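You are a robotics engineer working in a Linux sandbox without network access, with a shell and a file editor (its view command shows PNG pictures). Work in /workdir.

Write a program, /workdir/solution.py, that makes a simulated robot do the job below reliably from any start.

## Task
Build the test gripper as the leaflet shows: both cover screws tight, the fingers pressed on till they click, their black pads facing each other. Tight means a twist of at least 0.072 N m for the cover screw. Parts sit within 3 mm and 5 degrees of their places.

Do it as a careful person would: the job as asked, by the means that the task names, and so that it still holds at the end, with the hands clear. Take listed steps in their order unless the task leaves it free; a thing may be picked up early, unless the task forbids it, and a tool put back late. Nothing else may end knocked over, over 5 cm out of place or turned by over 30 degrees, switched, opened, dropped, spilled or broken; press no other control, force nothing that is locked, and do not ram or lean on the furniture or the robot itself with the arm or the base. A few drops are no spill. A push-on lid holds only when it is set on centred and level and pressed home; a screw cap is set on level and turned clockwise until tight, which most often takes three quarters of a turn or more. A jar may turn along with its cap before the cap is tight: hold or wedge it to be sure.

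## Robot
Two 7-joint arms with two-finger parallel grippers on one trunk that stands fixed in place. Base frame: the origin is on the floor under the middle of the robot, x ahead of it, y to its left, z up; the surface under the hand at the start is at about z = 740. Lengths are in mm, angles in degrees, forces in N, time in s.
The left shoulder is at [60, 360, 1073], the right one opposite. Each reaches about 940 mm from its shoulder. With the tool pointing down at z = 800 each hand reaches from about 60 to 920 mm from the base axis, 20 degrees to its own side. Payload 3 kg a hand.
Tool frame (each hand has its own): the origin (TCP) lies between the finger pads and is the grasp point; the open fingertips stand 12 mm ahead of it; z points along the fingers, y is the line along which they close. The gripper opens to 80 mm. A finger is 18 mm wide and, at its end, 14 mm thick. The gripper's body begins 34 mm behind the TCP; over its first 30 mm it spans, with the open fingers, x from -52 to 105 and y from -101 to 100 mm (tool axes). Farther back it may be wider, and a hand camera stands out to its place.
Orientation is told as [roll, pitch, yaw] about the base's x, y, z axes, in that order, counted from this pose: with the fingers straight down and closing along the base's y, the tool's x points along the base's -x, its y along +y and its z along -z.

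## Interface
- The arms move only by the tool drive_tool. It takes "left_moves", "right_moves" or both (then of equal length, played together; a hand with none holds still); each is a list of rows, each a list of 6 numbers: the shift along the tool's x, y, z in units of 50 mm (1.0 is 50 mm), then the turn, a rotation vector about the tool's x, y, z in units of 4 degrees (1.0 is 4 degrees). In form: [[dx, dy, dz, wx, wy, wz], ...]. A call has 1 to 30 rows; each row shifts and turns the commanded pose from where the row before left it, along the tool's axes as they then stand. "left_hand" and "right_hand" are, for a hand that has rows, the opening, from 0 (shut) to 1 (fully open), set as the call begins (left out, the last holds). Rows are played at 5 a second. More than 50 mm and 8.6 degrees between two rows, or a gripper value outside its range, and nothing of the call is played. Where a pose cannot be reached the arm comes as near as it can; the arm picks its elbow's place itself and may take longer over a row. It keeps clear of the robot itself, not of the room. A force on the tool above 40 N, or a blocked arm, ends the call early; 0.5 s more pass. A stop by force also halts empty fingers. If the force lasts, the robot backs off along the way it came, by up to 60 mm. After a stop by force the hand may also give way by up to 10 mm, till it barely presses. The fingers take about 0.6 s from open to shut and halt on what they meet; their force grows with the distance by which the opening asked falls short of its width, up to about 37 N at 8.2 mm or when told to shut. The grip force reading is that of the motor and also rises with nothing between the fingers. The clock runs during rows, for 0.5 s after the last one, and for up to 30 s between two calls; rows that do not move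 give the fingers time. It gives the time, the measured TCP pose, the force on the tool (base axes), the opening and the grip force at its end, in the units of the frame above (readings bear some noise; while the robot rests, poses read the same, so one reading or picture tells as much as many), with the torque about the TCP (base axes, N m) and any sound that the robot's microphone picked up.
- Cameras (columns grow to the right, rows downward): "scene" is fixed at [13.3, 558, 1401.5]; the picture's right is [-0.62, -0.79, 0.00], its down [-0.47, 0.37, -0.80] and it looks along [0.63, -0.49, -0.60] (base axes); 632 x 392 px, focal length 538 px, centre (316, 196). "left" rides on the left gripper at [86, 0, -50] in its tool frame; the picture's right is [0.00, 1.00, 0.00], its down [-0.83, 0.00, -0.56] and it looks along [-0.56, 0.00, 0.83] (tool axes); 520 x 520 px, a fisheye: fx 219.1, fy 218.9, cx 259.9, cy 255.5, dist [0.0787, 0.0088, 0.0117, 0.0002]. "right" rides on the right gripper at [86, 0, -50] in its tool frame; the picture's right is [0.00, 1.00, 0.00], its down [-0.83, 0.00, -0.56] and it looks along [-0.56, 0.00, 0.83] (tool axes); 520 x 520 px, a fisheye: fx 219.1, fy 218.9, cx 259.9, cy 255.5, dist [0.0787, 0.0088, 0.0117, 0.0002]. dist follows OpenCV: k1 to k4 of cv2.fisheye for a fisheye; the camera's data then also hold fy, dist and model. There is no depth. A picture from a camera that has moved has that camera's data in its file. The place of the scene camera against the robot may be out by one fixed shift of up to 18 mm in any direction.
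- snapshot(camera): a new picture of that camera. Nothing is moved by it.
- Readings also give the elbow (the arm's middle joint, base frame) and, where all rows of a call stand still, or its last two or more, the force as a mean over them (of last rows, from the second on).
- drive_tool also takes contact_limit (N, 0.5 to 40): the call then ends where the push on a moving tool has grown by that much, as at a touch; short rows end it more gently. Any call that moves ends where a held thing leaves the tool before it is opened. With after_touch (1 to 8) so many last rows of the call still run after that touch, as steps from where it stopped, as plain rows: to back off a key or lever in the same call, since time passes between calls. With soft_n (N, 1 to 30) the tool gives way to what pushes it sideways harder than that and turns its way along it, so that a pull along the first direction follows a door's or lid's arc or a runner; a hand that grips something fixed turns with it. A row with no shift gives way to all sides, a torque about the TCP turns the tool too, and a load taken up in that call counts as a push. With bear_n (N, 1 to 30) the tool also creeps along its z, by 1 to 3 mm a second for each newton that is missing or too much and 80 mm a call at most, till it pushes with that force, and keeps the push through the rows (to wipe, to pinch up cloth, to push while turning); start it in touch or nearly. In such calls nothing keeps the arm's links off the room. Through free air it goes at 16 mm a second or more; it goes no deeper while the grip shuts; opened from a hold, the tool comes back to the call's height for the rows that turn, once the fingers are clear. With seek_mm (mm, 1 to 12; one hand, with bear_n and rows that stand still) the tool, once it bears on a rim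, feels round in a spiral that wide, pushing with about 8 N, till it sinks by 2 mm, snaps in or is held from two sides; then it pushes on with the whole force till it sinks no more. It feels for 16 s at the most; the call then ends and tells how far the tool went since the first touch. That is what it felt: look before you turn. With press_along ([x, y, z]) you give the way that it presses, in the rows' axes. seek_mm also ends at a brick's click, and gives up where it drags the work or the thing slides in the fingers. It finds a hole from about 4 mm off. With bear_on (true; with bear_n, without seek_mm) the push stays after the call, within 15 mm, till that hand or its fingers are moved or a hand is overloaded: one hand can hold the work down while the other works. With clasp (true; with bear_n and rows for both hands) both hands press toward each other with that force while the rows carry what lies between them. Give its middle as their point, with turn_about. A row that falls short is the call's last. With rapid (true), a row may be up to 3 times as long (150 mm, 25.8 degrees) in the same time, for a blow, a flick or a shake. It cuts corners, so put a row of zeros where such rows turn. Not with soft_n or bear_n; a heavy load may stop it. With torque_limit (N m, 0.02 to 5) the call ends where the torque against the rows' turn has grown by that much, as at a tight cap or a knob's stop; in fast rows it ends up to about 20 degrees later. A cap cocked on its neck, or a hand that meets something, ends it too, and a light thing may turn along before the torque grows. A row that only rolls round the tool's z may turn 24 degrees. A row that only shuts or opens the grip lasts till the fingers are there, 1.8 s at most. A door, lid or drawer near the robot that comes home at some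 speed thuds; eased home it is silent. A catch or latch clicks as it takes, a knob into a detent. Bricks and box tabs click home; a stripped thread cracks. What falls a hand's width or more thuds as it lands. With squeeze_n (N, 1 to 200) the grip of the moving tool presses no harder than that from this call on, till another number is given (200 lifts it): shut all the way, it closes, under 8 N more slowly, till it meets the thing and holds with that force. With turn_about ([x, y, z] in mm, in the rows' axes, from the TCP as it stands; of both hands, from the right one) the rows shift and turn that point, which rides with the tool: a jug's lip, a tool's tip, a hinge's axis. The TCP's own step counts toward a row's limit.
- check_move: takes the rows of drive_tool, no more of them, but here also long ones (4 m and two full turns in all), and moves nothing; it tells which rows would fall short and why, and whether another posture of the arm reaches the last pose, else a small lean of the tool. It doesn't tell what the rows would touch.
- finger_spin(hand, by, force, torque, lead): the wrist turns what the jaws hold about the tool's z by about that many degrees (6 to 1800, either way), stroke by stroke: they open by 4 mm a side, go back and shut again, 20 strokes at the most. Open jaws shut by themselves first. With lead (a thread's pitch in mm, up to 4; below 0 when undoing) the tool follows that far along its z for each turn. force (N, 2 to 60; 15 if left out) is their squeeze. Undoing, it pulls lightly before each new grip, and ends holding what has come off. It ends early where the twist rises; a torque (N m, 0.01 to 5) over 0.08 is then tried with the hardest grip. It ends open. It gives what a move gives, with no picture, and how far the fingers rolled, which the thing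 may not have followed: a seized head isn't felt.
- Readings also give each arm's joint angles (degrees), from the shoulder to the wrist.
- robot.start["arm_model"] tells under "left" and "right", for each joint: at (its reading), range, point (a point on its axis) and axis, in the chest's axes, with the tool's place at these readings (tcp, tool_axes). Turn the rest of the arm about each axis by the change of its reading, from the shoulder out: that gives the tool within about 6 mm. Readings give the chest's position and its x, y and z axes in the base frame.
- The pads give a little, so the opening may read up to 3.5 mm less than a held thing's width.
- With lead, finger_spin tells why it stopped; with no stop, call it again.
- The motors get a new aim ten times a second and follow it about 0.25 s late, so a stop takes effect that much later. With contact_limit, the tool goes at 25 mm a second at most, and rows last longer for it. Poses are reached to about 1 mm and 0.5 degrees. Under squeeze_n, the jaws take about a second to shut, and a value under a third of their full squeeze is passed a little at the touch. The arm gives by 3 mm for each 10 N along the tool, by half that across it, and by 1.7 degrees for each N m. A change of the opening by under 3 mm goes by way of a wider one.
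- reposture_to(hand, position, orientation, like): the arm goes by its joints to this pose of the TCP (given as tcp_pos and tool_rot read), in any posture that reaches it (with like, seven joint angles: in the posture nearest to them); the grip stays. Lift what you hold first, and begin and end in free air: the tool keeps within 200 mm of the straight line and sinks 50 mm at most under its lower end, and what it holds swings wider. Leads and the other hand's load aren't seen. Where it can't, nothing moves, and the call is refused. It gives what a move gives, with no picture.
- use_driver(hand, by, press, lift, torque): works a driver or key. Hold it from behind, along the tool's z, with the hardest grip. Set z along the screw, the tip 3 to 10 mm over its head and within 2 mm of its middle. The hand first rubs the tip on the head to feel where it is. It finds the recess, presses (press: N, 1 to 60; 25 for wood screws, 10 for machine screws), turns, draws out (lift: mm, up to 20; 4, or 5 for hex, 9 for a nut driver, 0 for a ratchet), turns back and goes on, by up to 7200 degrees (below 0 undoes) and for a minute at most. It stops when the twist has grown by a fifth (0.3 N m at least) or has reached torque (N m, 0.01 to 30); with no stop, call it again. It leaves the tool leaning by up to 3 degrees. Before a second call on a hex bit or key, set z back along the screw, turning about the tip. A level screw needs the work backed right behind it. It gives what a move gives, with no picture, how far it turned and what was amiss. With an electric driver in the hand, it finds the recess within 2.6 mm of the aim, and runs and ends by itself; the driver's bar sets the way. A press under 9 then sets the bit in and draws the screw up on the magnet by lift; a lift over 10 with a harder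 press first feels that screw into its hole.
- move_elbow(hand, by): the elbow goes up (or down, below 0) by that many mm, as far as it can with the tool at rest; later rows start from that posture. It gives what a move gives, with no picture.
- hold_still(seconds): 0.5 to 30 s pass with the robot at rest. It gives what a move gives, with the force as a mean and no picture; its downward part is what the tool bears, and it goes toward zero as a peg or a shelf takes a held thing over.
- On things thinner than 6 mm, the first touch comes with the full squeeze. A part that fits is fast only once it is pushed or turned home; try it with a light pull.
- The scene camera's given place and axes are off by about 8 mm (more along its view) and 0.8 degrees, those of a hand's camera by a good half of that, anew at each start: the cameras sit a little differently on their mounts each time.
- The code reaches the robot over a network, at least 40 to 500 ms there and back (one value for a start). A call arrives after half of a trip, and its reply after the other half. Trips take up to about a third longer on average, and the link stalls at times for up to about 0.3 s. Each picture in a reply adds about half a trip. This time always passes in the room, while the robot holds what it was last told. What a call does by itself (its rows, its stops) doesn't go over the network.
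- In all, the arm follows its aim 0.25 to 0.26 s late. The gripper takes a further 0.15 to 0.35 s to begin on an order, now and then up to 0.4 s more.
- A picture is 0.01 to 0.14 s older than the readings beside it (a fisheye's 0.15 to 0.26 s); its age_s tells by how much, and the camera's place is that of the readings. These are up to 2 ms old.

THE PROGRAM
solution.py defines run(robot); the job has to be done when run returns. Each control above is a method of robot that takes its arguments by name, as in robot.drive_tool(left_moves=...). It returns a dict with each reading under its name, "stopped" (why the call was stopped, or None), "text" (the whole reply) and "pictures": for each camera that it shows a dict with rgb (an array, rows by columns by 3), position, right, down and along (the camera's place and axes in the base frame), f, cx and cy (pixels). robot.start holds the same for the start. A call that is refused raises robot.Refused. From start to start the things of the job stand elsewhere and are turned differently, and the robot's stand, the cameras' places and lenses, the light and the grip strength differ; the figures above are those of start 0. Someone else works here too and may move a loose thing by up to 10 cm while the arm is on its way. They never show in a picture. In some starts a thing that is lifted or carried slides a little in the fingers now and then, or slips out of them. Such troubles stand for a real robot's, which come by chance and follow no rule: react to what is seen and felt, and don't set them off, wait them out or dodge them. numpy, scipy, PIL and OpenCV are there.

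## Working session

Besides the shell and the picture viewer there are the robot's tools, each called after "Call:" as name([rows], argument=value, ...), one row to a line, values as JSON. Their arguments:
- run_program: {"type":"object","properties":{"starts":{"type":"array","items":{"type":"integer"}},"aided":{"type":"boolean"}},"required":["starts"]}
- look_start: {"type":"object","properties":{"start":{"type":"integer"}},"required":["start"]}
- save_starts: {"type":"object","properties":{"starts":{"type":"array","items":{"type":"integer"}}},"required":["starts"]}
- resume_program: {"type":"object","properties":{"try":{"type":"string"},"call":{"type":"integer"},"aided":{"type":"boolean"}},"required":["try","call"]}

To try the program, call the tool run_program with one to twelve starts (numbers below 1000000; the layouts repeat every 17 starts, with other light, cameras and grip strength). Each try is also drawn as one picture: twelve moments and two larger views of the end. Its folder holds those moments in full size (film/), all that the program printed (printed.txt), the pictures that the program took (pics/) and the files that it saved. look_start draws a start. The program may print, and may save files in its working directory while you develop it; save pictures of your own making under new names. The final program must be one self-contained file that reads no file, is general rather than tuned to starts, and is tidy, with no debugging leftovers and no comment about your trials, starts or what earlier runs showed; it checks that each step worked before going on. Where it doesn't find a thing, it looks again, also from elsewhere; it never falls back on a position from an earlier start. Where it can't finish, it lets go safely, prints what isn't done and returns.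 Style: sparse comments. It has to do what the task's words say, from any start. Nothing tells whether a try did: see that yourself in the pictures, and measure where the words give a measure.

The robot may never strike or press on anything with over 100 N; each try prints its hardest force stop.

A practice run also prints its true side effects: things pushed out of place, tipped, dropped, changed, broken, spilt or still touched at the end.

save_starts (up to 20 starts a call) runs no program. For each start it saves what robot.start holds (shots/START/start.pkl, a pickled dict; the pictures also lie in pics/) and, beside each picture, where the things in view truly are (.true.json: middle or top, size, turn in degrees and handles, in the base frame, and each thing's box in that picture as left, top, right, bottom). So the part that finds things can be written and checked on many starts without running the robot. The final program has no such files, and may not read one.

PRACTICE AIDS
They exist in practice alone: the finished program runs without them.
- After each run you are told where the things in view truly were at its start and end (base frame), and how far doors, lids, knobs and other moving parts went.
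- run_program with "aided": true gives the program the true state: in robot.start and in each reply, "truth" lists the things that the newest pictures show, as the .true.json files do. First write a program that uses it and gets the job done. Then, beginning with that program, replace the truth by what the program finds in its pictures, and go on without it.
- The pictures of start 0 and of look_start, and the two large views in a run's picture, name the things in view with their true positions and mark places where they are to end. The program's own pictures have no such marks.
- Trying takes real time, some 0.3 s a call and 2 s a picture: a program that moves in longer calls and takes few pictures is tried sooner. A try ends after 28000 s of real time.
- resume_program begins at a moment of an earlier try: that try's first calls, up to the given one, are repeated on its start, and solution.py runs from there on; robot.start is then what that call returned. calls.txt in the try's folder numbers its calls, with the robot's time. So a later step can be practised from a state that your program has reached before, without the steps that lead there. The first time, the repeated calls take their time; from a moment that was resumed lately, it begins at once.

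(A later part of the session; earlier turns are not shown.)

```bash
cd /workdir; cat src/a_geom.py src/b_shapes.py
```

```text
"""Builds the test gripper: pinion, two racks, cover, two screws, two fingers."""
import copy
import functools
import itertools
from collections import namedtuple

import cv2
import numpy as np
from scipy import ndimage
from scipy.spatial import ConvexHull
from scipy.spatial.transform import Rotation

X, Y, Z = np.eye(3)
DOWN = np.diag([-1.0, 1.0, -1.0])
HANDS = ('left', 'right')


class Trouble(Exception):
    """A step did not work out."""


class Missing(Trouble):
    """A part is nowhere to be seen."""


class Mislaid(Trouble):
    """The work has been moved."""


# ---------------------------------------------------------------- geometry

def unit(v):
    return v / (np.linalg.norm(v, axis=-1, keepdims=True) + 1e-12)


def turn(axis, degrees):
    return Rotation.from_rotvec(np.radians(degrees) * np.asarray(axis, float)).as_matrix()


def pose(p=(0, 0, 0), R=None):
    T = np.eye(4)
    T[:3, 3] = p
    if R is not None:
        T[:3, :3] = R
    return T


def inverse(T):
    return pose(-T[:3, :3].T @ T[:3, 3], T[:3, :3].T)


def carry(T, P):
    return np.asarray(P, float) @ T[:3, :3].T + T[:3, 3]


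def shifted(T, d):
    return pose(T[:3, 3] + d, T[:3, :3])


def nudged(T, d):
    return T @ pose(d[:3], Rotation.from_rotvec(d[3:]).as_matrix())


def rotvec(R):
    return Rotation.from_matrix(R).as_rotvec()


def angle(a, b):
    return np.degrees(np.arctan2(np.linalg.norm(np.cross(a, b)), np.dot(a, b)))


def heading(v):
    return np.degrees(np.arctan2(v[1], v[0]))


def apart(A, B):
    """Distance and angle between two poses."""
    return (np.linalg.norm(A[:3, 3] - B[:3, 3]),
            np.degrees(np.linalg.norm(rotvec(A[:3, :3].T @ B[:3, :3]))))


def swing(a, b):
    """The shortest rotation that takes direction a to direction b."""
    axis = np.cross(a, b)
    if np.linalg.norm(axis) < 1e-9:
        axis = np.cross(a, X if abs(a[0]) < 0.9 else Y)
    return turn(unit(axis), angle(a, b))


def thinned(items, most):
    return items[np.linspace(0, len(items) - 1, min(most, len(items))).astype(int)]


def grid(half_x, half_y, step):
    xs, ys = (np.arange(-(half // step), half // step + 1) * step for half in (half_x, half_y))
    return np.stack(np.meshgrid(xs, ys, [0.0], indexing='ij'), -1)[:, :, 0]


def box(x0, x1, y0, y1, z0, z1):
    return np.array(list(itertools.product((x0, x1), (y0, y1), (z0, z1))), float)


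def ring(radius, z, x=0.0, y=0.0, n=24):
    a = np.arange(n) * 2 * np.pi / n
    return np.stack([x + radius * np.cos(a), y + radius * np.sin(a), np.full(n, float(z))], 1)


def lathe(profile, x=0.0, y=0.0, n=24):
    return np.vstack([ring(r, z, x, y, n) for r, z in profile])


class Shape:
    """A union of convex solids, with points sampled along the edges that a camera can see."""

    def __init__(self, solids, marks=(), step=2.0):
        hulls = [ConvexHull(s) for s in solids]
        self.corners = np.vstack(solids)
        planes = [h.equations[np.unique(h.equations.round(4) + 0.0, axis=0, return_index=True)[1]] for h in hulls]
        self.planes = np.vstack(planes)
        self.firsts = np.cumsum([0] + [len(p) for p in planes[:-1]])
        self.middle = (self.corners.min(0) + self.corners.max(0)) / 2
        self.radius = np.linalg.norm(self.corners - self.middle, axis=1).max()
        rows = []
        for h in hulls:
            for i, others in enumerate(h.neighbors):
                for k, j in enumerate(others):
                    na, nb = h.equations[i, :3], h.equations[j, :3]
                    if j > i and na @ nb < 0.9999:
                        a, b = h.points[np.delete(h.simplices[i], k)]
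                        rows += [(p, unit(b - a), na, nb) for p in self.along(a, b, step)]
        rows = np.array(rows)
        rows = rows[self.is_edge(rows)]
        drawn = [(p, unit(b - a), n, n) for loop, n in marks
                 for a, b in zip(loop, np.roll(loop, 1, 0)) for p in self.along(a, b, step)]
        rounded = np.einsum('ij,ij->i', rows[:, 2], rows[:, 3]) > 0.84
        self.rounded = np.r_[rounded, np.zeros(len(drawn), bool)]
        self.points, self.tangents, self.na, self.nb = np.array(list(rows) + drawn).transpose(1, 0, 2)
        self.skin = self.spread(hulls, 3.0 if self.radius < 150 else 10.0)

    @staticmethod
    def along(a, b, step):
        n = max(1, int(np.linalg.norm(b - a) / step))
        return a + (b - a) * (np.arange(n)[:, None] + 0.5) / n

    def is_edge(self, rows):
        a = np.radians(np.arange(36) * 10 + 3)[:, None, None]
        around = np.cos(a) * rows[:, 2] + np.sin(a) * np.cross(rows[:, 1], rows[:, 2])
        filled = (self.distance(rows[:, 0] + 0.1 * around) < 0).sum(0)
        return (filled != 18) & (filled < 33)

    def spread(self, hulls, step):
        out = [self.corners]
        for h in hulls:
            for a, b, c in h.points[h.simplices]:
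                n = int(max(np.linalg.norm(b - a), np.linalg.norm(c - a), np.linalg.norm(c - b)) / step) + 1
                u, v = np.tril_indices(n + 1)
                out.append(a + np.outer(u / n, b - a) + np.outer(v / n, c - b))
        P = np.vstack(out)
        P = P[np.unique(np.floor(P / step), axis=0, return_index=True)[1]]
        return P[self.distance(P) > -0.3]

    def distance(self, P):
        """How far points lie outside (a lower bound); below zero inside."""
        d = P @ self.planes[:, :3].T + self.planes[:, 3]
        return np.maximum.reduceat(d, self.firsts, axis=-1).min(-1)

    def crossing(self, P, eye, grow):
        """The share of the way from each point to the eye after which the shape is left behind."""
        near = np.linalg.norm(np.cross(unit(P - eye), self.middle - eye), axis=1) < self.radius + 2 * abs(grow)
        d0 = P[near] @ self.planes[:, :3].T + self.planes[:, 3] - grow
        slope = self.planes[:, :3] @ eye + self.planes[:, 3] - grow - d0
        slope[np.abs(slope) < 1e-9] = 1e-9
        t = -d0 / slope
        enter = np.maximum.reduceat(np.where(slope < 0, t, 0), self.firsts, axis=1)
        leave = np.minimum.reduceat(np.where(slope > 0, t, 1), self.firsts, axis=1)
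        share = np.zeros(len(P))
        share[near] = np.where(np.maximum(enter, 0) < np.minimum(leave, 1), np.minimum(leave, 1), 0).max(1)
        return share

    def hides(self, P, eye, grow=-0.05):
        return self.crossing(P, eye, grow) > 0

    def seen_from(self, eye):
        sight = eye - self.points
        fa, fb = np.einsum('ij,ij->i', sight, self.na) > 0, np.einsum('ij,ij->i', sight, self.nb) > 0
        lengthwise = np.abs(np.einsum('ij,ij->i', unit(sight), self.tangents)) > 0.95
        found = np.flatnonzero(np.where(self.rounded, fa != fb, fa | fb) & ~lengthwise)
        return found[~self.hides(self.points[found], eye)]


# ---------------------------------------------------------------- the kit, in mm

def rectangle(x0, x1, y0, y1, z):
    return np.array([(x0, y0, z), (x1, y0, z), (x1, y1, z), (x0, y1, z)], float)


SCREW_X, POST_X, POCKET, BODY_HEIGHT = 57.0, 35.0, 12.0, 46.0

# Body: the origin is the middle of its top face, x its long way.
BODY = Shape(
    [box(-66, 66, -27, 27, -36, -POCKET), box(-66, -46, -27, 27, -POCKET, 0), box(46, 66, -27, 27, -POCKET, 0),
     box(-46, 46, 21.6, 27, -POCKET, 0), box(-46, 46, -27, -21.6, -POCKET, 0),
     box(-49.5, 49.5, -41.5, 41.5, -BODY_HEIGHT, -37), box(-30, 30, -20, 20, -37, -36)],
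    [(ring(2.5, 0, s * SCREW_X, 0, 10), Z) for s in (-1, 1)], step=3.0)

# Cover: the origin is the middle of its underside.
COVER = Shape(
    [box(-66, 66, s * 8, s * 27, 0, 6) for s in (-1, 1)] + [box(s * 43.5, s * 66, -8, 8, 0, 6) for s in (-1, 1)]
    + [box(-18.5, 18.5, -8, 8, 0, 6)],
    [(ring(r, 6, s * SCREW_X, s * y, 10), Z) for s in (-1, 1) for r, y in ((2.75, 0), (2.2, 18))], step=3.0)

# Rack: the origin is under its post, x runs along its toothed arm.
RACK = Shape(
    [box(-9, 9, -21, 21, 0, 11), box(9, 48, 10, 21, 0, 11),
     np.vstack([box(-5, 5, -7, 7, 11, 32), rectangle(-4, 4, -6, 6, 34)])], step=1.5)

# Finger: the origin is under its socket, x points the way its pad faces.
FINGER = Shape(
    [box(-9.5, 9.5, -11.2, 11.2, 0, 24),
     np.vstack([rectangle(-9.5, 9.5, -9.5, 9.5, 24), rectangle(1.6, 9.5, -9.5, 9.5, 66)]),
     box(9.5, 12, -8.5, 8.5, 40, 64)], step=1.5)

PINION = Shape([lathe([(10.6, 0), (10.6, 11)], n=20)], [(ring(3.15, 11, n=40), Z), (ring(3.15, 0, n=40), -Z)], step=2.0)

# Screw: the origin is its tip.
SCREW = Shape([lathe([(2.3, 0), (2.3, 14)], n=16), lathe([(4.5, 14), (4.5, 16.5), (3.5, 18)], n=16)],
              [(ring(2.1, 18, n=12), Z)], step=1.0)

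# Screwdriver: the origin is its tip, z runs up its handle.
DRIVER = Shape(
    [lathe([(0.5, 0), (2.85, 4), (2.85, 101)], n=12), lathe([(8, 101), (12.2, 104), (13.3, 110), (12.5, 125.7)], n=16),
     lathe([(12.3, 125.7), (15.4, 142), (16.2, 160), (16.5, 193), (15, 199.5), (10.5, 203), (5, 204)], n=16)],
    [(np.array([a, b]), unit((a + b) * (1, 1, 0))) for loop in (ring(2.95, 13.5, n=6), ring(16.6, 187.7, n=16))
     for a, b in zip(loop, np.roll(loop, 1, 0))], step=4.0)

# rests: the sides on which a part can lie, the usual one first. spins: how often it repeats about its z.
# mark: the point of it that stands out in its colour, and reach: how far from there that may seem to be.
# sure: how well close pictures must bear it out.
Kind = namedtuple('Kind', 'shape count colour rests spins mark reach sure')
KINDS = {
    'body': Kind(BODY, 1, 'dark', [-Z], 2, (0, 0, -15), 48, 0.45),
    'cover': Kind(COVER, 1, 'red', [-Z], 2, (0, 0, 3), 32, 0.45),
    'screwdriver': Kind(DRIVER, 1, 'yellow', [(-1, 0, -0.05)], 1, (0, 0, 113), 16, 0.28),
    'finger': Kind(FINGER, 2, 'orange', [-Z, -X, Y, -Y, (1, 0, -0.06), (-1, 0, 0.26)], 1, (0, 0, 16), 21, 0.42),
    'pinion': Kind(PINION, 1, 'yellow', [-Z, -X], 24, (0, 0, 6), 10, 0.45),
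    'rack': Kind(RACK, 2, 'steel', [-Z, -X, (0, 0.84, 0.55), Y, -Y, (0.46, 0, 0.89)], 1, (12, 4, 8), 30, 0.42),
    'screw': Kind(SCREW, 2, 'steel', [-Z, (-1, 0, -0.15), Z], 24, (0, 0, 11), 9, 0.25),
}
TURNED, SLIDING = ('screwdriver', 'pinion', 'screw'), ('rack', 'finger')

# Each part's places in the body's frame; a screw's is where it drops in, before it is turned.
HALVES = [pose(R=turn(Z, yaw)) for yaw in (0, 180)]
PLACES = {'pinion': [pose((0, 0, -POCKET))], 'rack': [half @ pose((-POST_X, 0, -POCKET)) for half in HALVES],
          'cover': [pose()], 'screw': [half @ pose((SCREW_X, 0, -3)) for half in HALVES],
          'finger': [half @ pose((-POST_X, 0, 7)) for half in HALVES]}

# Board: the origin is the middle of its top. It bears a strip and the cover's two supports.
BOARD_THICK = 10.0
FITTINGS = [box(155, 239, 7, 32, 0, 8), box(162, 170, 60, 130, 0, 8), box(230, 238, 60, 130, 0, 8)]
BOARD_BOXES = [box(-309.3, 309.3, -159.3, 159.3, -BOARD_THICK, 0)] + FITTINGS
LABEL = Shape([box(-296, -184, -151, -135, -1, 0)], step=50.0)
BOARD, FITTED = Shape(BOARD_BOXES, [(rectangle(-296, -184, -151, -135, 0), Z)], step=8.0), Shape(FITTINGS, step=8.0)

# Leaflet: the origin is the middle of its foot, it leans back along y.
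LEAFLET = Shape([np.vstack([rectangle(-210, 210, 0, 0.6, 0), rectangle(-210, 210, 139.4, 140, 262)])], step=10.0)
LEAFLET_STAND = Shape([np.vstack([rectangle(-210, 210, 0, 200, -20), LEAFLET.corners])], step=100.0)

# The robot's own hand, in its tool frame. A jaw's origin is on its pad.
JAW = Shape([box(-8.7, 8.7, 0.3, 14.7, -6.3, 11), box(-10.5, 10.5, 12, 25.5, -34, -22),
             np.vstack([rectangle(-9, 9, 8, 15, -6), rectangle(-10.5, 10.5, 15, 25.5, -22)])], step=20.0)
BROW = Shape([box(-21, 21, -101, 101, -60, -34)], step=40.0)
PALM = Shape([np.vstack([rectangle(-21, 21, -101, 101, -34), box(-32, 32, -104, 104, -110, -60)]),
              box(-53, -30, -50, 50, -82, -44), box(66, 106, -15, 15, -70, -31), box(30, 70, -6, 6, -90, -50),
              lathe([(50, -100), (62, -150), (62, -290)], n=10)], step=20.0)

# The lines of the open jaws that the hand's own camera sees clearly.
JAW_LINES = [((7.8, 41, 9.7), (7.8, 48.5, 9.7)), ((-8.5, 41, -6.3), (-8.5, 48.5, -6.3)),
             ((8.8, 49.45, -5), (8.8, 49.45, 8.5)), ((8.45, 54.6, -4), (8.45, 54.6, 8.5)),
             ((8, 48.75, -6), (-7, 48.75, -6)), ((8.85, 56.35, -8.1), (10.05, 63.85, -20.1)),
             ((10.35, 65.3, -24), (10.35, 65.3, -32))]
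OPEN_JAWS = Shape([box(-1, 1, -1, 1, -200, -199)],
                  [(np.array(ends) * (1, s, 1), X) for ends in JAW_LINES for s in (-1, 1)], step=2.0)
```

```bash
cd /workdir; cat src/c_vision.py src/d_arm.py
```

```text
# ---------------------------------------------------------------- pictures

HUES = {'red': 10, 'orange': 53, 'yellow': 76}
SPANS = (6, 5, 4, 3, 2)


class Camera:
    """A camera's nominal mount, and how far it really sits from that."""

    def __init__(self, name, mount):
        self.name, self.mount = name, mount
        self.error, self.grey = np.zeros(6), np.full(3, 130.0)


class View:
    def __init__(self, picture, camera, tools, gaps):
        self.camera, self.tools, self.gaps = camera, tools, gaps
        self.rgb = picture['rgb']
        self.told = tools.get(camera.name, np.eye(4)) @ camera.mount
        self.focal = np.array([picture['f'], picture.get('fy', picture['f'])])
        self.centre = np.array([picture['cx'], picture['cy']])
        self.fisheye = picture['dist'] if picture.get('model') == 'fisheye' else None
        self.hands = [p for name in HANDS for p in hand_parts(name, gaps[name], BROW if name == camera.name else PALM)]
        self.slopes, self.maps = None, {}

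    @property
    def pose(self):
        return nudged(self.told, self.camera.error)

    def bend(self, t):
        k, s = self.fisheye, t * t
        return t * (1 + s * (k[0] + s * (k[1] + s * (k[2] + s * k[3]))))

    def pixels(self, C):
        """Pixels of points given in the camera's own axes."""
        if self.fisheye is None:
            return C[..., :2] / np.maximum(C[..., 2:], 1e-3) * self.focal + self.centre
        r = np.linalg.norm(C[..., :2], axis=-1, keepdims=True) + 1e-9
        return self.bend(np.minimum(np.arctan2(r, C[..., 2:]), 1.6)) * C[..., :2] / r * self.focal + self.centre

    def project(self, P):
        return self.pixels(carry(inverse(self.pose), P))

    def rays(self, uv):
        """Directions through pixels, in the camera's own axes."""
        xy = (np.asarray(uv, float) - self.centre) / self.focal
        r = np.linalg.norm(xy, axis=-1, keepdims=True) + 1e-12
        if self.fisheye is None:
            t = np.arctan(r)
        else:
            table = np.linspace(0, 1.6, 1601)
            t = np.interp(r, self.bend(table), table)
        return np.concatenate([np.sin(t) * xy / r, np.cos(t)], -1)

    def inside(self, uv, margin=3):
        h, w = self.rgb.shape[:2]
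        ok = (uv > margin).all(-1) & (uv < np.array([w, h]) - 1 - margin).all(-1)
        if self.fisheye is not None:
            ok &= np.linalg.norm(uv - self.centre, axis=-1) < 255 - margin
        return ok

    def gradients(self):
        if self.slopes is None:
            image = cv2.GaussianBlur(self.rgb.astype(np.float32), (0, 0), 0.6)
            light = cv2.GaussianBlur(image.mean(2), (0, 0), 4)[..., None]
            self.slopes = [cv2.Scharr(image, -1, i, 1 - i) / 32 * np.sqrt(140 / (light + 20)) for i in (1, 0)]
        return self.slopes

    def sharpness(self, uv, normals):
        """Strength of an edge across the normals, less that along them."""
        gx, gy = (sample(g, uv) for g in self.gradients())
        nx, ny = normals[..., :1], normals[..., 1:]
        return np.linalg.norm(gx * nx + gy * ny, axis=-1), np.linalg.norm(gy * nx - gx * ny, axis=-1)

    def tensor(self):
        gx, gy = self.gradients()
        return (gx * gx).sum(2), (gx * gy).sum(2), (gy * gy).sum(2)

    def corners(self):
        if 'corners' not in self.maps:
            xx, xy, yy = (cv2.GaussianBlur(t, (0, 0), 2.0) for t in self.tensor())
            least = np.maximum((xx + yy) / 2 - np.hypot((xx - yy) / 2, xy) - 0.05 * (xx + yy), 0)
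            self.maps['corners'] = least / (least + 8)
        return self.maps['corners']

    def likeness(self, uv, colour):
        """How much the pixels look like the colour, judged against the grey of the board."""
        shade = np.log((sample(self.rgb, uv) + 6.0) / self.camera.grey)
        a, b = shade[..., 0] - shade[..., 1], shade[..., 1] - shade[..., 2]
        if colour in HUES:
            off = np.abs(np.degrees(np.arctan2(b, a)) - HUES[colour])
            return np.clip(np.hypot(a, b) * 4 - 1, 0, 1) * np.clip((15 - off) / 6, 0, 1)
        plain = np.clip((0.3 - np.hypot(a, b)) * 7, 0, 1)
        return plain * np.clip(-0.8 - 2.5 * shade.mean(-1), 0, 1) if colour == 'dark' else plain

    def evidence(self, span):
        """For each pixel and each of eight directions, how clear an edge lies within span pixels."""
        if span not in self.maps:
            xx, xy, yy = self.tensor()
            power, way = xx + yy, 0.5 * np.arctan2(2 * xy, xx - yy)
            clarity = power / (power + 25) * power / (cv2.dilate(power, np.ones((3, 3))) + 1e-6)
            clarity *= self.inside(np.indices(power.shape)[::-1].transpose(1, 2, 0), 4)
            disc = cv2.getStructuringElement(cv2.MORPH_ELLIPSE, (2 * span - 1,) * 2)
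            layers = np.stack([cv2.dilate(clarity * np.cos(way - k * np.pi / 8) ** 8, disc) for k in range(8)], -1)
            layers = cv2.GaussianBlur(layers, (0, 0), 0.3 + span / 2.5)
            self.maps[span] = (layers - 0.5 * layers.mean(-1, keepdims=True)).astype(np.float16)
        return self.maps[span]


def sample(image, uv):
    flat = np.asarray(uv, np.float32).reshape(-1, 2)
    n = len(flat)
    padded = np.zeros((n // 1024 + 1, 1024, 2), np.float32)
    padded.reshape(-1, 2)[:n] = flat
    values = cv2.remap(image, padded, None, cv2.INTER_LINEAR)
    return values.reshape((-1,) + image.shape[2:])[:n].reshape(uv.shape[:-1] + image.shape[2:])


class Thing:
    def __init__(self, kind, shape, T, hand=None):
        self.kind, self.shape, self.T, self.hand = kind, shape, T, hand

    @property
    def middle(self):
        return carry(self.T, self.shape.middle)

    @property
    def pivot(self):
        """The point about which it is likeliest to have turned: its middle, or the pads while it is held."""
        return inverse(self.T)[:3, 3] if self.hand else self.shape.middle

    @property
    def fringe(self):
        return {'jaw': 0.8, 'palm': 0.8, 'board': -1.0}.get(self.kind, -0.3)

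    def place(self, view):
        """Its pose in the base frame when the picture was taken; T is in the tool frame while a hand holds it."""
        return view.tools[self.hand] @ self.T if self.hand else self.T


def hand_parts(name, gap, palm=PALM):
    jaws = [Thing('jaw', JAW, pose((0, s * gap / 2, 0), turn(Z, 90 - 90 * s)), name) for s in (1, -1)]
    return jaws + [Thing('palm', palm, pose(), name)]


def outline(view, thing, others=()):
    """The thing's edge points that the view shows: their indices, pixels and normals in the picture."""
    camera = view.pose
    T = inverse(camera) @ thing.place(view)
    shown = thing.shape.seen_from(inverse(T)[:3, 3])
    P = thing.shape.points[shown]
    uv = view.pixels(carry(T, P))
    keep = view.inside(uv)
    for other in [] if thing.shape is OPEN_JAWS else view.hands + list(others):
        if other is not thing and keep.any():
            back = inverse(other.place(view))
            keep &= ~other.shape.hides(carry(back @ thing.place(view), P), carry(back, camera[:3, 3]), other.fringe)
    shown, uv = shown[keep], uv[keep]
    way = unit(view.pixels(carry(T, P[keep] + 0.1 * thing.shape.tangents[shown])) - uv)
    return shown, uv, way[:, ::-1] * (1, -1)


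def find_edges(view, uv, normals, span):
    """Offsets along the normals to the likeliest edges within span pixels, and how clear these are."""
    step = 0.5 if span < 8 else 1.0
    offsets = np.arange(-span - step, span + 1.5 * step, step)
    across, along = view.sharpness(uv[:, None] + offsets[:, None] * normals[:, None], normals[:, None])
    mid = across[:, 1:-1]
    peak = (mid > across[:, :-2]) & (mid >= across[:, 2:]) & (mid > 1.5 * along[:, 1:-1])
    merit = peak * mid / (mid + 12) * np.exp(-(offsets[1:-1] / span) ** 2)
    k = merit.argmax(1)
    a, b, c = (across[np.arange(len(uv)), k + i] for i in range(3))
    found = merit.max(1) > 0
    shift = np.where(found, 0.5 * (a - c) / np.minimum(a - 2 * b + c, -1e-6), 0)
    return offsets[k + 1] + step * shift, found * b ** 2 / (b ** 2 + 25)


def constraints(view, thing, others, span):
    """Edge points of the model, and the planes through the camera in which the picture puts them."""
    shown, uv, normals = outline(view, thing, others)
    if len(shown) < 4:
        return None
    offsets, clarity = find_edges(view, uv, normals, span)
    at = uv + offsets[:, None] * normals
    planes = unit(np.cross(view.rays(at), view.rays(at + normals[:, ::-1] * (1, -1))))
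    return thing.shape.points[shown], planes, clarity


def refine(views, things, spans, slack, others=(), cameras=()):
    """Fits the things' poses to the views, and the mounts of the given cameras with them.

    slack is how far a pose may plausibly move: three lengths and three angles, in its parent's axes.
    """
    pairs = list(itertools.product(views, range(len(things))))
    slack = np.broadcast_to(slack, (len(things), 6))
    for camera in cameras:
        if camera.name in HANDS:
            pairs += [(v, len(things)) for v in views if v.camera is camera and v.gaps[camera.name] > 79]
            things = things + [Thing('jaws', OPEN_JAWS, np.eye(4), camera.name)]
            slack = np.vstack([slack, np.full(6, 1e-3)])
    firsts, pivots = [t.T for t in things], [t.pivot for t in things]
    stiffness = 1 / (slack * np.r_[1, 1, 1, [np.pi / 180] * 3]) ** 2
    n = 6 * (len(things) + len(cameras))
    for span in spans:
        seen = [(v, k, constraints(v, things[k], others, span)) for v, k in pairs]
        for _ in range(2):
            H, g = np.zeros((n, n)), np.zeros(n)
            for view, k, found in seen:
                if found is None:
                    continue
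                thing, (P, planes, clarity) = things[k], found
                T = inverse(view.pose) @ thing.place(view)
                C = carry(T, P)
                scale = view.focal[0] / np.linalg.norm(C, axis=1, keepdims=True)
                residual = (C * planes * scale).sum(1)
                R = thing.T[:3, :3]
                across = planes @ T[:3, :3] @ R.T
                J = np.c_[across, np.cross((P - pivots[k]) @ R.T, across)]
                index = 6 * k + np.arange(6)
                if view.camera in cameras:
                    J = np.c_[J, -planes, -np.cross(C, planes)]
                    index = np.r_[index, 6 * (len(things) + cameras.index(view.camera)) + np.arange(6)]
                J = J * scale
                weight = clarity / (1 + (residual / max(0.6, span / 3)) ** 2) ** 2 / max(1, span / 3) ** 2
                H[np.ix_(index, index)] += J.T @ (J * weight[:, None])
                g[index] += J.T @ (residual * weight)
            drift = [np.r_[carry(t.T, p) - carry(f, p), rotvec(t.T[:3, :3] @ f[:3, :3].T)]
                     for t, f, p in zip(things, firsts, pivots)] + [c.error for c in cameras]
            prior = np.concatenate(list(stiffness) + [1 / np.r_[3, 3, 7, [0.008] * 3] ** 2] * len(cameras))
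            steps = -np.linalg.solve(H + np.diag(prior), g + prior * np.concatenate(drift)).reshape(-1, 6)
            for thing, pivot, d in zip(things, pivots, steps):
                R = Rotation.from_rotvec(d[3:]).as_matrix() @ thing.T[:3, :3]
                thing.T = pose(carry(thing.T, pivot) + d[:3] - R @ pivot, R)
            for camera, d in zip(cameras, steps[len(things):]):
                camera.error = camera.error + d


def match(views, thing, others=()):
    """The share of the thing's visible edges that the views bear out."""
    hits = []
    for view in views:
        shown, uv, normals = outline(view, thing, others)
        if len(shown) >= 4:
            offsets, clarity = find_edges(view, uv, normals, 2)
            hits.append(clarity * np.exp(-(offsets / 1.3) ** 2))
    return float(np.concatenate(hits).mean()) if hits else 0.0


def hunt(views, shape, trials, span, most=60):
    """Tries each pose at each of its offsets; gives the best place of each pose with its score, best first."""
    found = []
    for T, offsets in trials:
        total, count = np.zeros(len(offsets)), 0
        for view in views:
            back = inverse(view.pose)
            shown = thinned(shape.seen_from(inverse(back @ T)[:3, 3]), most)
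            P = shape.points[shown]
            C = carry(back @ T, P)
            way = view.pixels(carry(back @ T, P + 0.1 * shape.tangents[shown])) - view.pixels(C)
            layer = np.rint(np.arctan2(-way[:, 0], way[:, 1]) * 8 / np.pi).astype(int) % 8
            uv = np.rint(view.pixels((C + (offsets @ back[:3, :3].T)[:, None]).astype(np.float32))).astype(int)
            u, v = (np.clip(uv[..., i], 0, view.rgb.shape[1 - i] - 1) for i in (0, 1))
            total += view.evidence(span)[v, u, layer].sum(1, dtype=float)
            count += len(shown)
        found.append((total.max() / max(count, 1), shifted(T, offsets[total.argmax()])))
    return sorted(found, key=lambda item: -item[0])


def follow(views, thing, slack, others, trials):
    """Fits the thing anew, from where it was and from the best of the trials; tells how well it fits."""
    others = [other for other in others if other is not thing]
    fits = []
    for T in [thing.T] + [T for _, T in hunt(views, thing.shape, trials, 2)[:3]]:
        seen = Thing(thing.kind, thing.shape, T)
        refine(views, [seen], SPANS, slack, others)
        fits.append((match(views, seen, others) - 0.04 * bool(fits), seen.T))
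    rating, thing.T = max(fits, key=lambda fit: fit[0])
    return rating


def aim_by_jaws(view):
    """Finds roughly where a hand's camera sits from how it sees the open jaws."""
    tool, axes = view.tools[view.camera.name], view.told[:3, :3]
    offsets = (grid(9, 9, 1.5)[:, :, None] + np.arange(-16, 17, 2)[:, None] * Z).reshape(-1, 3)
    seen = hunt([view], OPEN_JAWS, [(tool, offsets @ axes.T)], 2, 120)[0][1]
    view.camera.error[:3] = (tool - seen)[:3, 3] @ axes


# ---------------------------------------------------------------- the arms

EMPTY = 1.5


def tool_axes(yaw, lean=Z):
    """Tool axes for a heading, leaning so that the wrist lies along lean from the fingers."""
    return swing(Z, lean) @ turn(Z, yaw) @ DOWN


def yaw_and_lean(R):
    lean = -R[:, 2]
    return heading(-(swing(lean, Z) @ R)[:, 0]), lean


def rotations(axis, angles):
    K = np.cross(np.eye(3), axis)
    return np.eye(3) + np.sin(angles)[:, None, None] * K + (1 - np.cos(angles))[:, None, None] * (K @ K)


class Kinematics:
    def __init__(self, model, chest):
        self.at, self.limits = np.radians(model['at']), np.radians(model['range'])
        self.points, self.axes = carry(chest, model['point']), unit(np.array(model['axis']) @ chest[:3, :3].T)
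        self.tool = chest @ pose(model['tcp'], np.array(model['tool_axes']).T)
        self.shoulder = self.points[0]
        self.side = np.sign(self.axes[6, 2])

    def forward(self, q):
        R, p = np.tile(np.eye(3), (len(q), 1, 1)), np.zeros((len(q), 3))
        points, axes = [], []
        for i in range(7):
            points.append(R @ self.points[i] + p)
            axes.append(R @ self.axes[i])
            R = R @ rotations(self.axes[i], q[:, i] - self.at[i])
            p = points[-1] - R @ self.points[i]
        return R @ self.tool[:3, 3] + p, R @ self.tool[:3, :3], np.stack(points, 1), np.stack(axes, 1)

    def wrist(self, T):
        """The tool's yaw, counted the way round that the last joint can get there."""
        bearing = heading(T[:3, 3] - self.shoulder)
        middle = bearing + self.side * np.degrees(self.limits[6].mean())
        return middle + (yaw_and_lean(T[:3, :3])[0] - middle + 180) % 360 - 180

    def solve(self, poses):
        """Elbow-up joint angles for the poses, and the degrees that they leave to the nearest limit."""
        poses = np.asarray(poses)
        bearing = np.radians([heading(T[:3, 3] - self.shoulder) for T in poses])
        q = np.tile(np.radians([0, 30, 0, 100, 0, 50, 0.0]), (len(poses), 1))
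        q[:, 0] = -self.side * bearing
        q[:, 6] = self.side * (np.radians([self.wrist(T) for T in poses]) - bearing)
        for k in range(24):
            p, R, points, axes = self.forward(q)
            error = np.c_[(poses[:, :3, 3] - p) / 300, rotvec(poses[:, :3, :3] @ R.transpose(0, 2, 1))]
            J = np.concatenate([np.cross(axes, p[:, None] - points) / 300, axes], 2)
            solver = J @ np.linalg.inv(J.transpose(0, 2, 1) @ J + 2e-3 * np.eye(6))
            pull = -0.4 * q * np.eye(7)[2] * (k < 16)
            step = pull + (solver @ (error - (pull[:, None] @ J)[:, 0])[..., None])[..., 0]
            step /= np.maximum(1, np.abs(step).max(1, keepdims=True) / 0.35)
            q = np.clip(q + step, *self.limits.T)
        spare = np.degrees(np.minimum(q - self.limits[:, 0], self.limits[:, 1] - q))
        spare[:, 3] = np.minimum(spare[:, 3], np.degrees(q[:, 3]) - 27)
        return q, np.where(np.linalg.norm(error, axis=1) < 0.01, spare.min(1), -99), points


def line(A, B, step, degrees):
    distance, arc = apart(A, B)
    n = max(1, int(np.ceil(max(distance / step, arc / degrees))))
    way = rotvec(A[:3, :3].T @ B[:3, :3])
    return [pose(A[:3, 3] + (B[:3, 3] - A[:3, 3]) * s, A[:3, :3] @ Rotation.from_rotvec(way * s).as_matrix())
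            for s in np.arange(1, n + 1) / n]


def rows_through(poses):
    steps = [inverse(A) @ B for A, B in zip(poses, poses[1:])]
    return [np.r_[D[:3, 3] / 50, np.degrees(rotvec(D[:3, :3])) / 4].tolist() for D in steps]


class Arm:
    def __init__(self, rig, name):
        self.rig, self.name = rig, name
        start = rig.state
        self.model = Kinematics(start['arm_model'][name], pose(start['chest position'], np.array(start['chest axes']).T))
        self.aim = self.pose
        self.held, self.taken_from = None, None

    def read(self, key):
        return np.array(self.rig.state[f'{self.name}_{key}'], float)

    @property
    def pose(self):
        return pose(self.read('tcp_pos'), Rotation.from_euler('xyz', self.read('tool_rot'), degrees=True).as_matrix() @ DOWN)

    @property
    def gap(self):
        return float(self.read('finger_gap'))

    @property
    def load(self):
        """Where the thing is that it holds."""
        return self.pose @ self.held.T

    def check_grip(self):
        if self.gap < EMPTY:
            raise Trouble(f'the {self.held.kind} has slipped out')

    def bringing(self, T):
        """The tool pose that puts the held thing at T."""
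        return T @ inverse(self.held.T)

    def strain(self, poses):
        """How hard the poses are to take: nought if with ease, endless if not at all."""
        spare = self.model.solve(poses)[1]
        return np.where(spare > 3, np.maximum(25 - spare, 0) / 4, np.inf)

    def play(self, path, gap=None, **options):
        """Drives through the poses; tells whether it got to the last one."""
        if gap is not None:
            options[f'{self.name}_hand'] = float(np.clip(gap / 80, 0, 1))
        for first in range(0, len(path), 30):
            part = path[first:first + 30]
            reply = self.rig.call('drive_tool', **{f'{self.name}_moves': rows_through([self.aim] + part)}, **options)
            distance, arc = apart(self.pose, part[-1])
            astray = distance > 3 or arc > 1.5
            self.aim = self.pose if astray or reply['stopped'] else part[-1]
            if reply['stopped'] or astray and 'out of reach' in reply['text']:
                return False
        return True

    def raise_elbow(self):
        """Brings the elbow back up; left to itself it swings out toward the furniture."""
        sag = self.model.solve([self.aim])[2][0, 3, 2] - self.read('elbow')[2]
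        if sag > 20:
            self.rig.call('move_elbow', hand=self.name, by=float(sag))

    def move(self, T, step=30.0, degrees=8.0, rest=0, **options):
        return self.play(line(self.aim, T, step, degrees) + [T] * rest, **options)

    def shift(self, d, **options):
        return self.move(shifted(self.aim, d), **options)

    def wait(self, rows=1, **options):
        return self.play([self.aim] * rows, **options)

    def feel(self, reach, force):
        """Presses down and feels round for a hole."""
        self.rig.call('drive_tool', **{f'{self.name}_moves': [[0.0] * 6] * 3}, bear_n=force, seek_mm=reach,
                      press_along=(-self.aim[2, :3]).tolist())
        self.aim = self.pose

    def settle(self, T, within=0.3, tries=5):
        """Brings the measured pose onto T, as the joints stick a little."""
        for attempt in range(tries):
            now = self.pose
            off = np.linalg.norm((now[:3, 3] - T[:3, 3]) * (1, 1, 0.5))
            if off < within * (1 + attempt / 4) and apart(now, T)[1] < 0.3:
                break
            self.aim = now if attempt or apart(now, self.aim)[0] < 0.8 else pose((now + self.aim)[:3, 3] / 2, self.aim[:3, :3])
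            self.move(T, step=3.0, degrees=1.0)

    def sweep(self, A, B, step=45.0):
        """Poses from A to B that turn the wrist the way round that it can go."""
        yaws = [self.model.wrist(T) for T in (A, B)]
        leans = [-T[:3, 2] for T in (A, B)]
        arc = np.hypot(yaws[1] - yaws[0], angle(*leans))
        n = max(1, int(np.ceil(max(apart(A, B)[0] / step, arc / 7.5))))
        return [pose(A[:3, 3] * (1 - s) + B[:3, 3] * s,
                     tool_axes(yaws[0] * (1 - s) + yaws[1] * s, unit(leans[0] * (1 - s) + leans[1] * s)))
                for s in np.arange(1, n + 1) / n]


class Rig:
    """The robot with its last readings and its cameras."""

    def __init__(self, robot):
        self.robot, self.state, self.snaps = robot, robot.start, 0
        self.arms = {name: Arm(self, name) for name in HANDS}
        self.cameras = {}
        for name, picture in robot.start['pictures'].items():
            axes = Rotation.from_matrix(np.stack([picture[k] for k in ('right', 'down', 'along')], 1)).as_matrix()
            carrier = self.arms[name].pose if name in HANDS else np.eye(4)
            self.cameras[name] = Camera(name, inverse(carrier) @ pose(picture['position'], axes))

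    def call(self, control, **arguments):
        try:
            self.state = getattr(self.robot, control)(**arguments)
        except self.robot.Refused as refusal:
            raise Trouble(f'{control} was refused: {refusal}') from refusal
        self.snaps += any(line.startswith('heard') and 'snap' in line for line in self.state['text'].splitlines())
        return self.state

    def view(self, name, picture):
        return View(picture, self.cameras[name], {n: a.pose for n, a in self.arms.items()},
                    {n: a.gap for n, a in self.arms.items()})

    def look(self, *names):
        self.call('hold_still', seconds=0.5)
        return [self.view(name, self.robot.snapshot(camera=name)['pictures'][name]) for name in names]

    def watching(self, name, target, distance, yaw, elevation):
        """The tool pose from which its camera looks at the target, so many degrees below level."""
        mount = self.cameras[name].mount
        R = turn(Z, yaw) @ turn(Y, elevation - 90 + angle(mount[:3, 2], Z)) @ DOWN
        return pose(target - R @ (distance * mount[:3, 2] + mount[:3, 3]), R)
```

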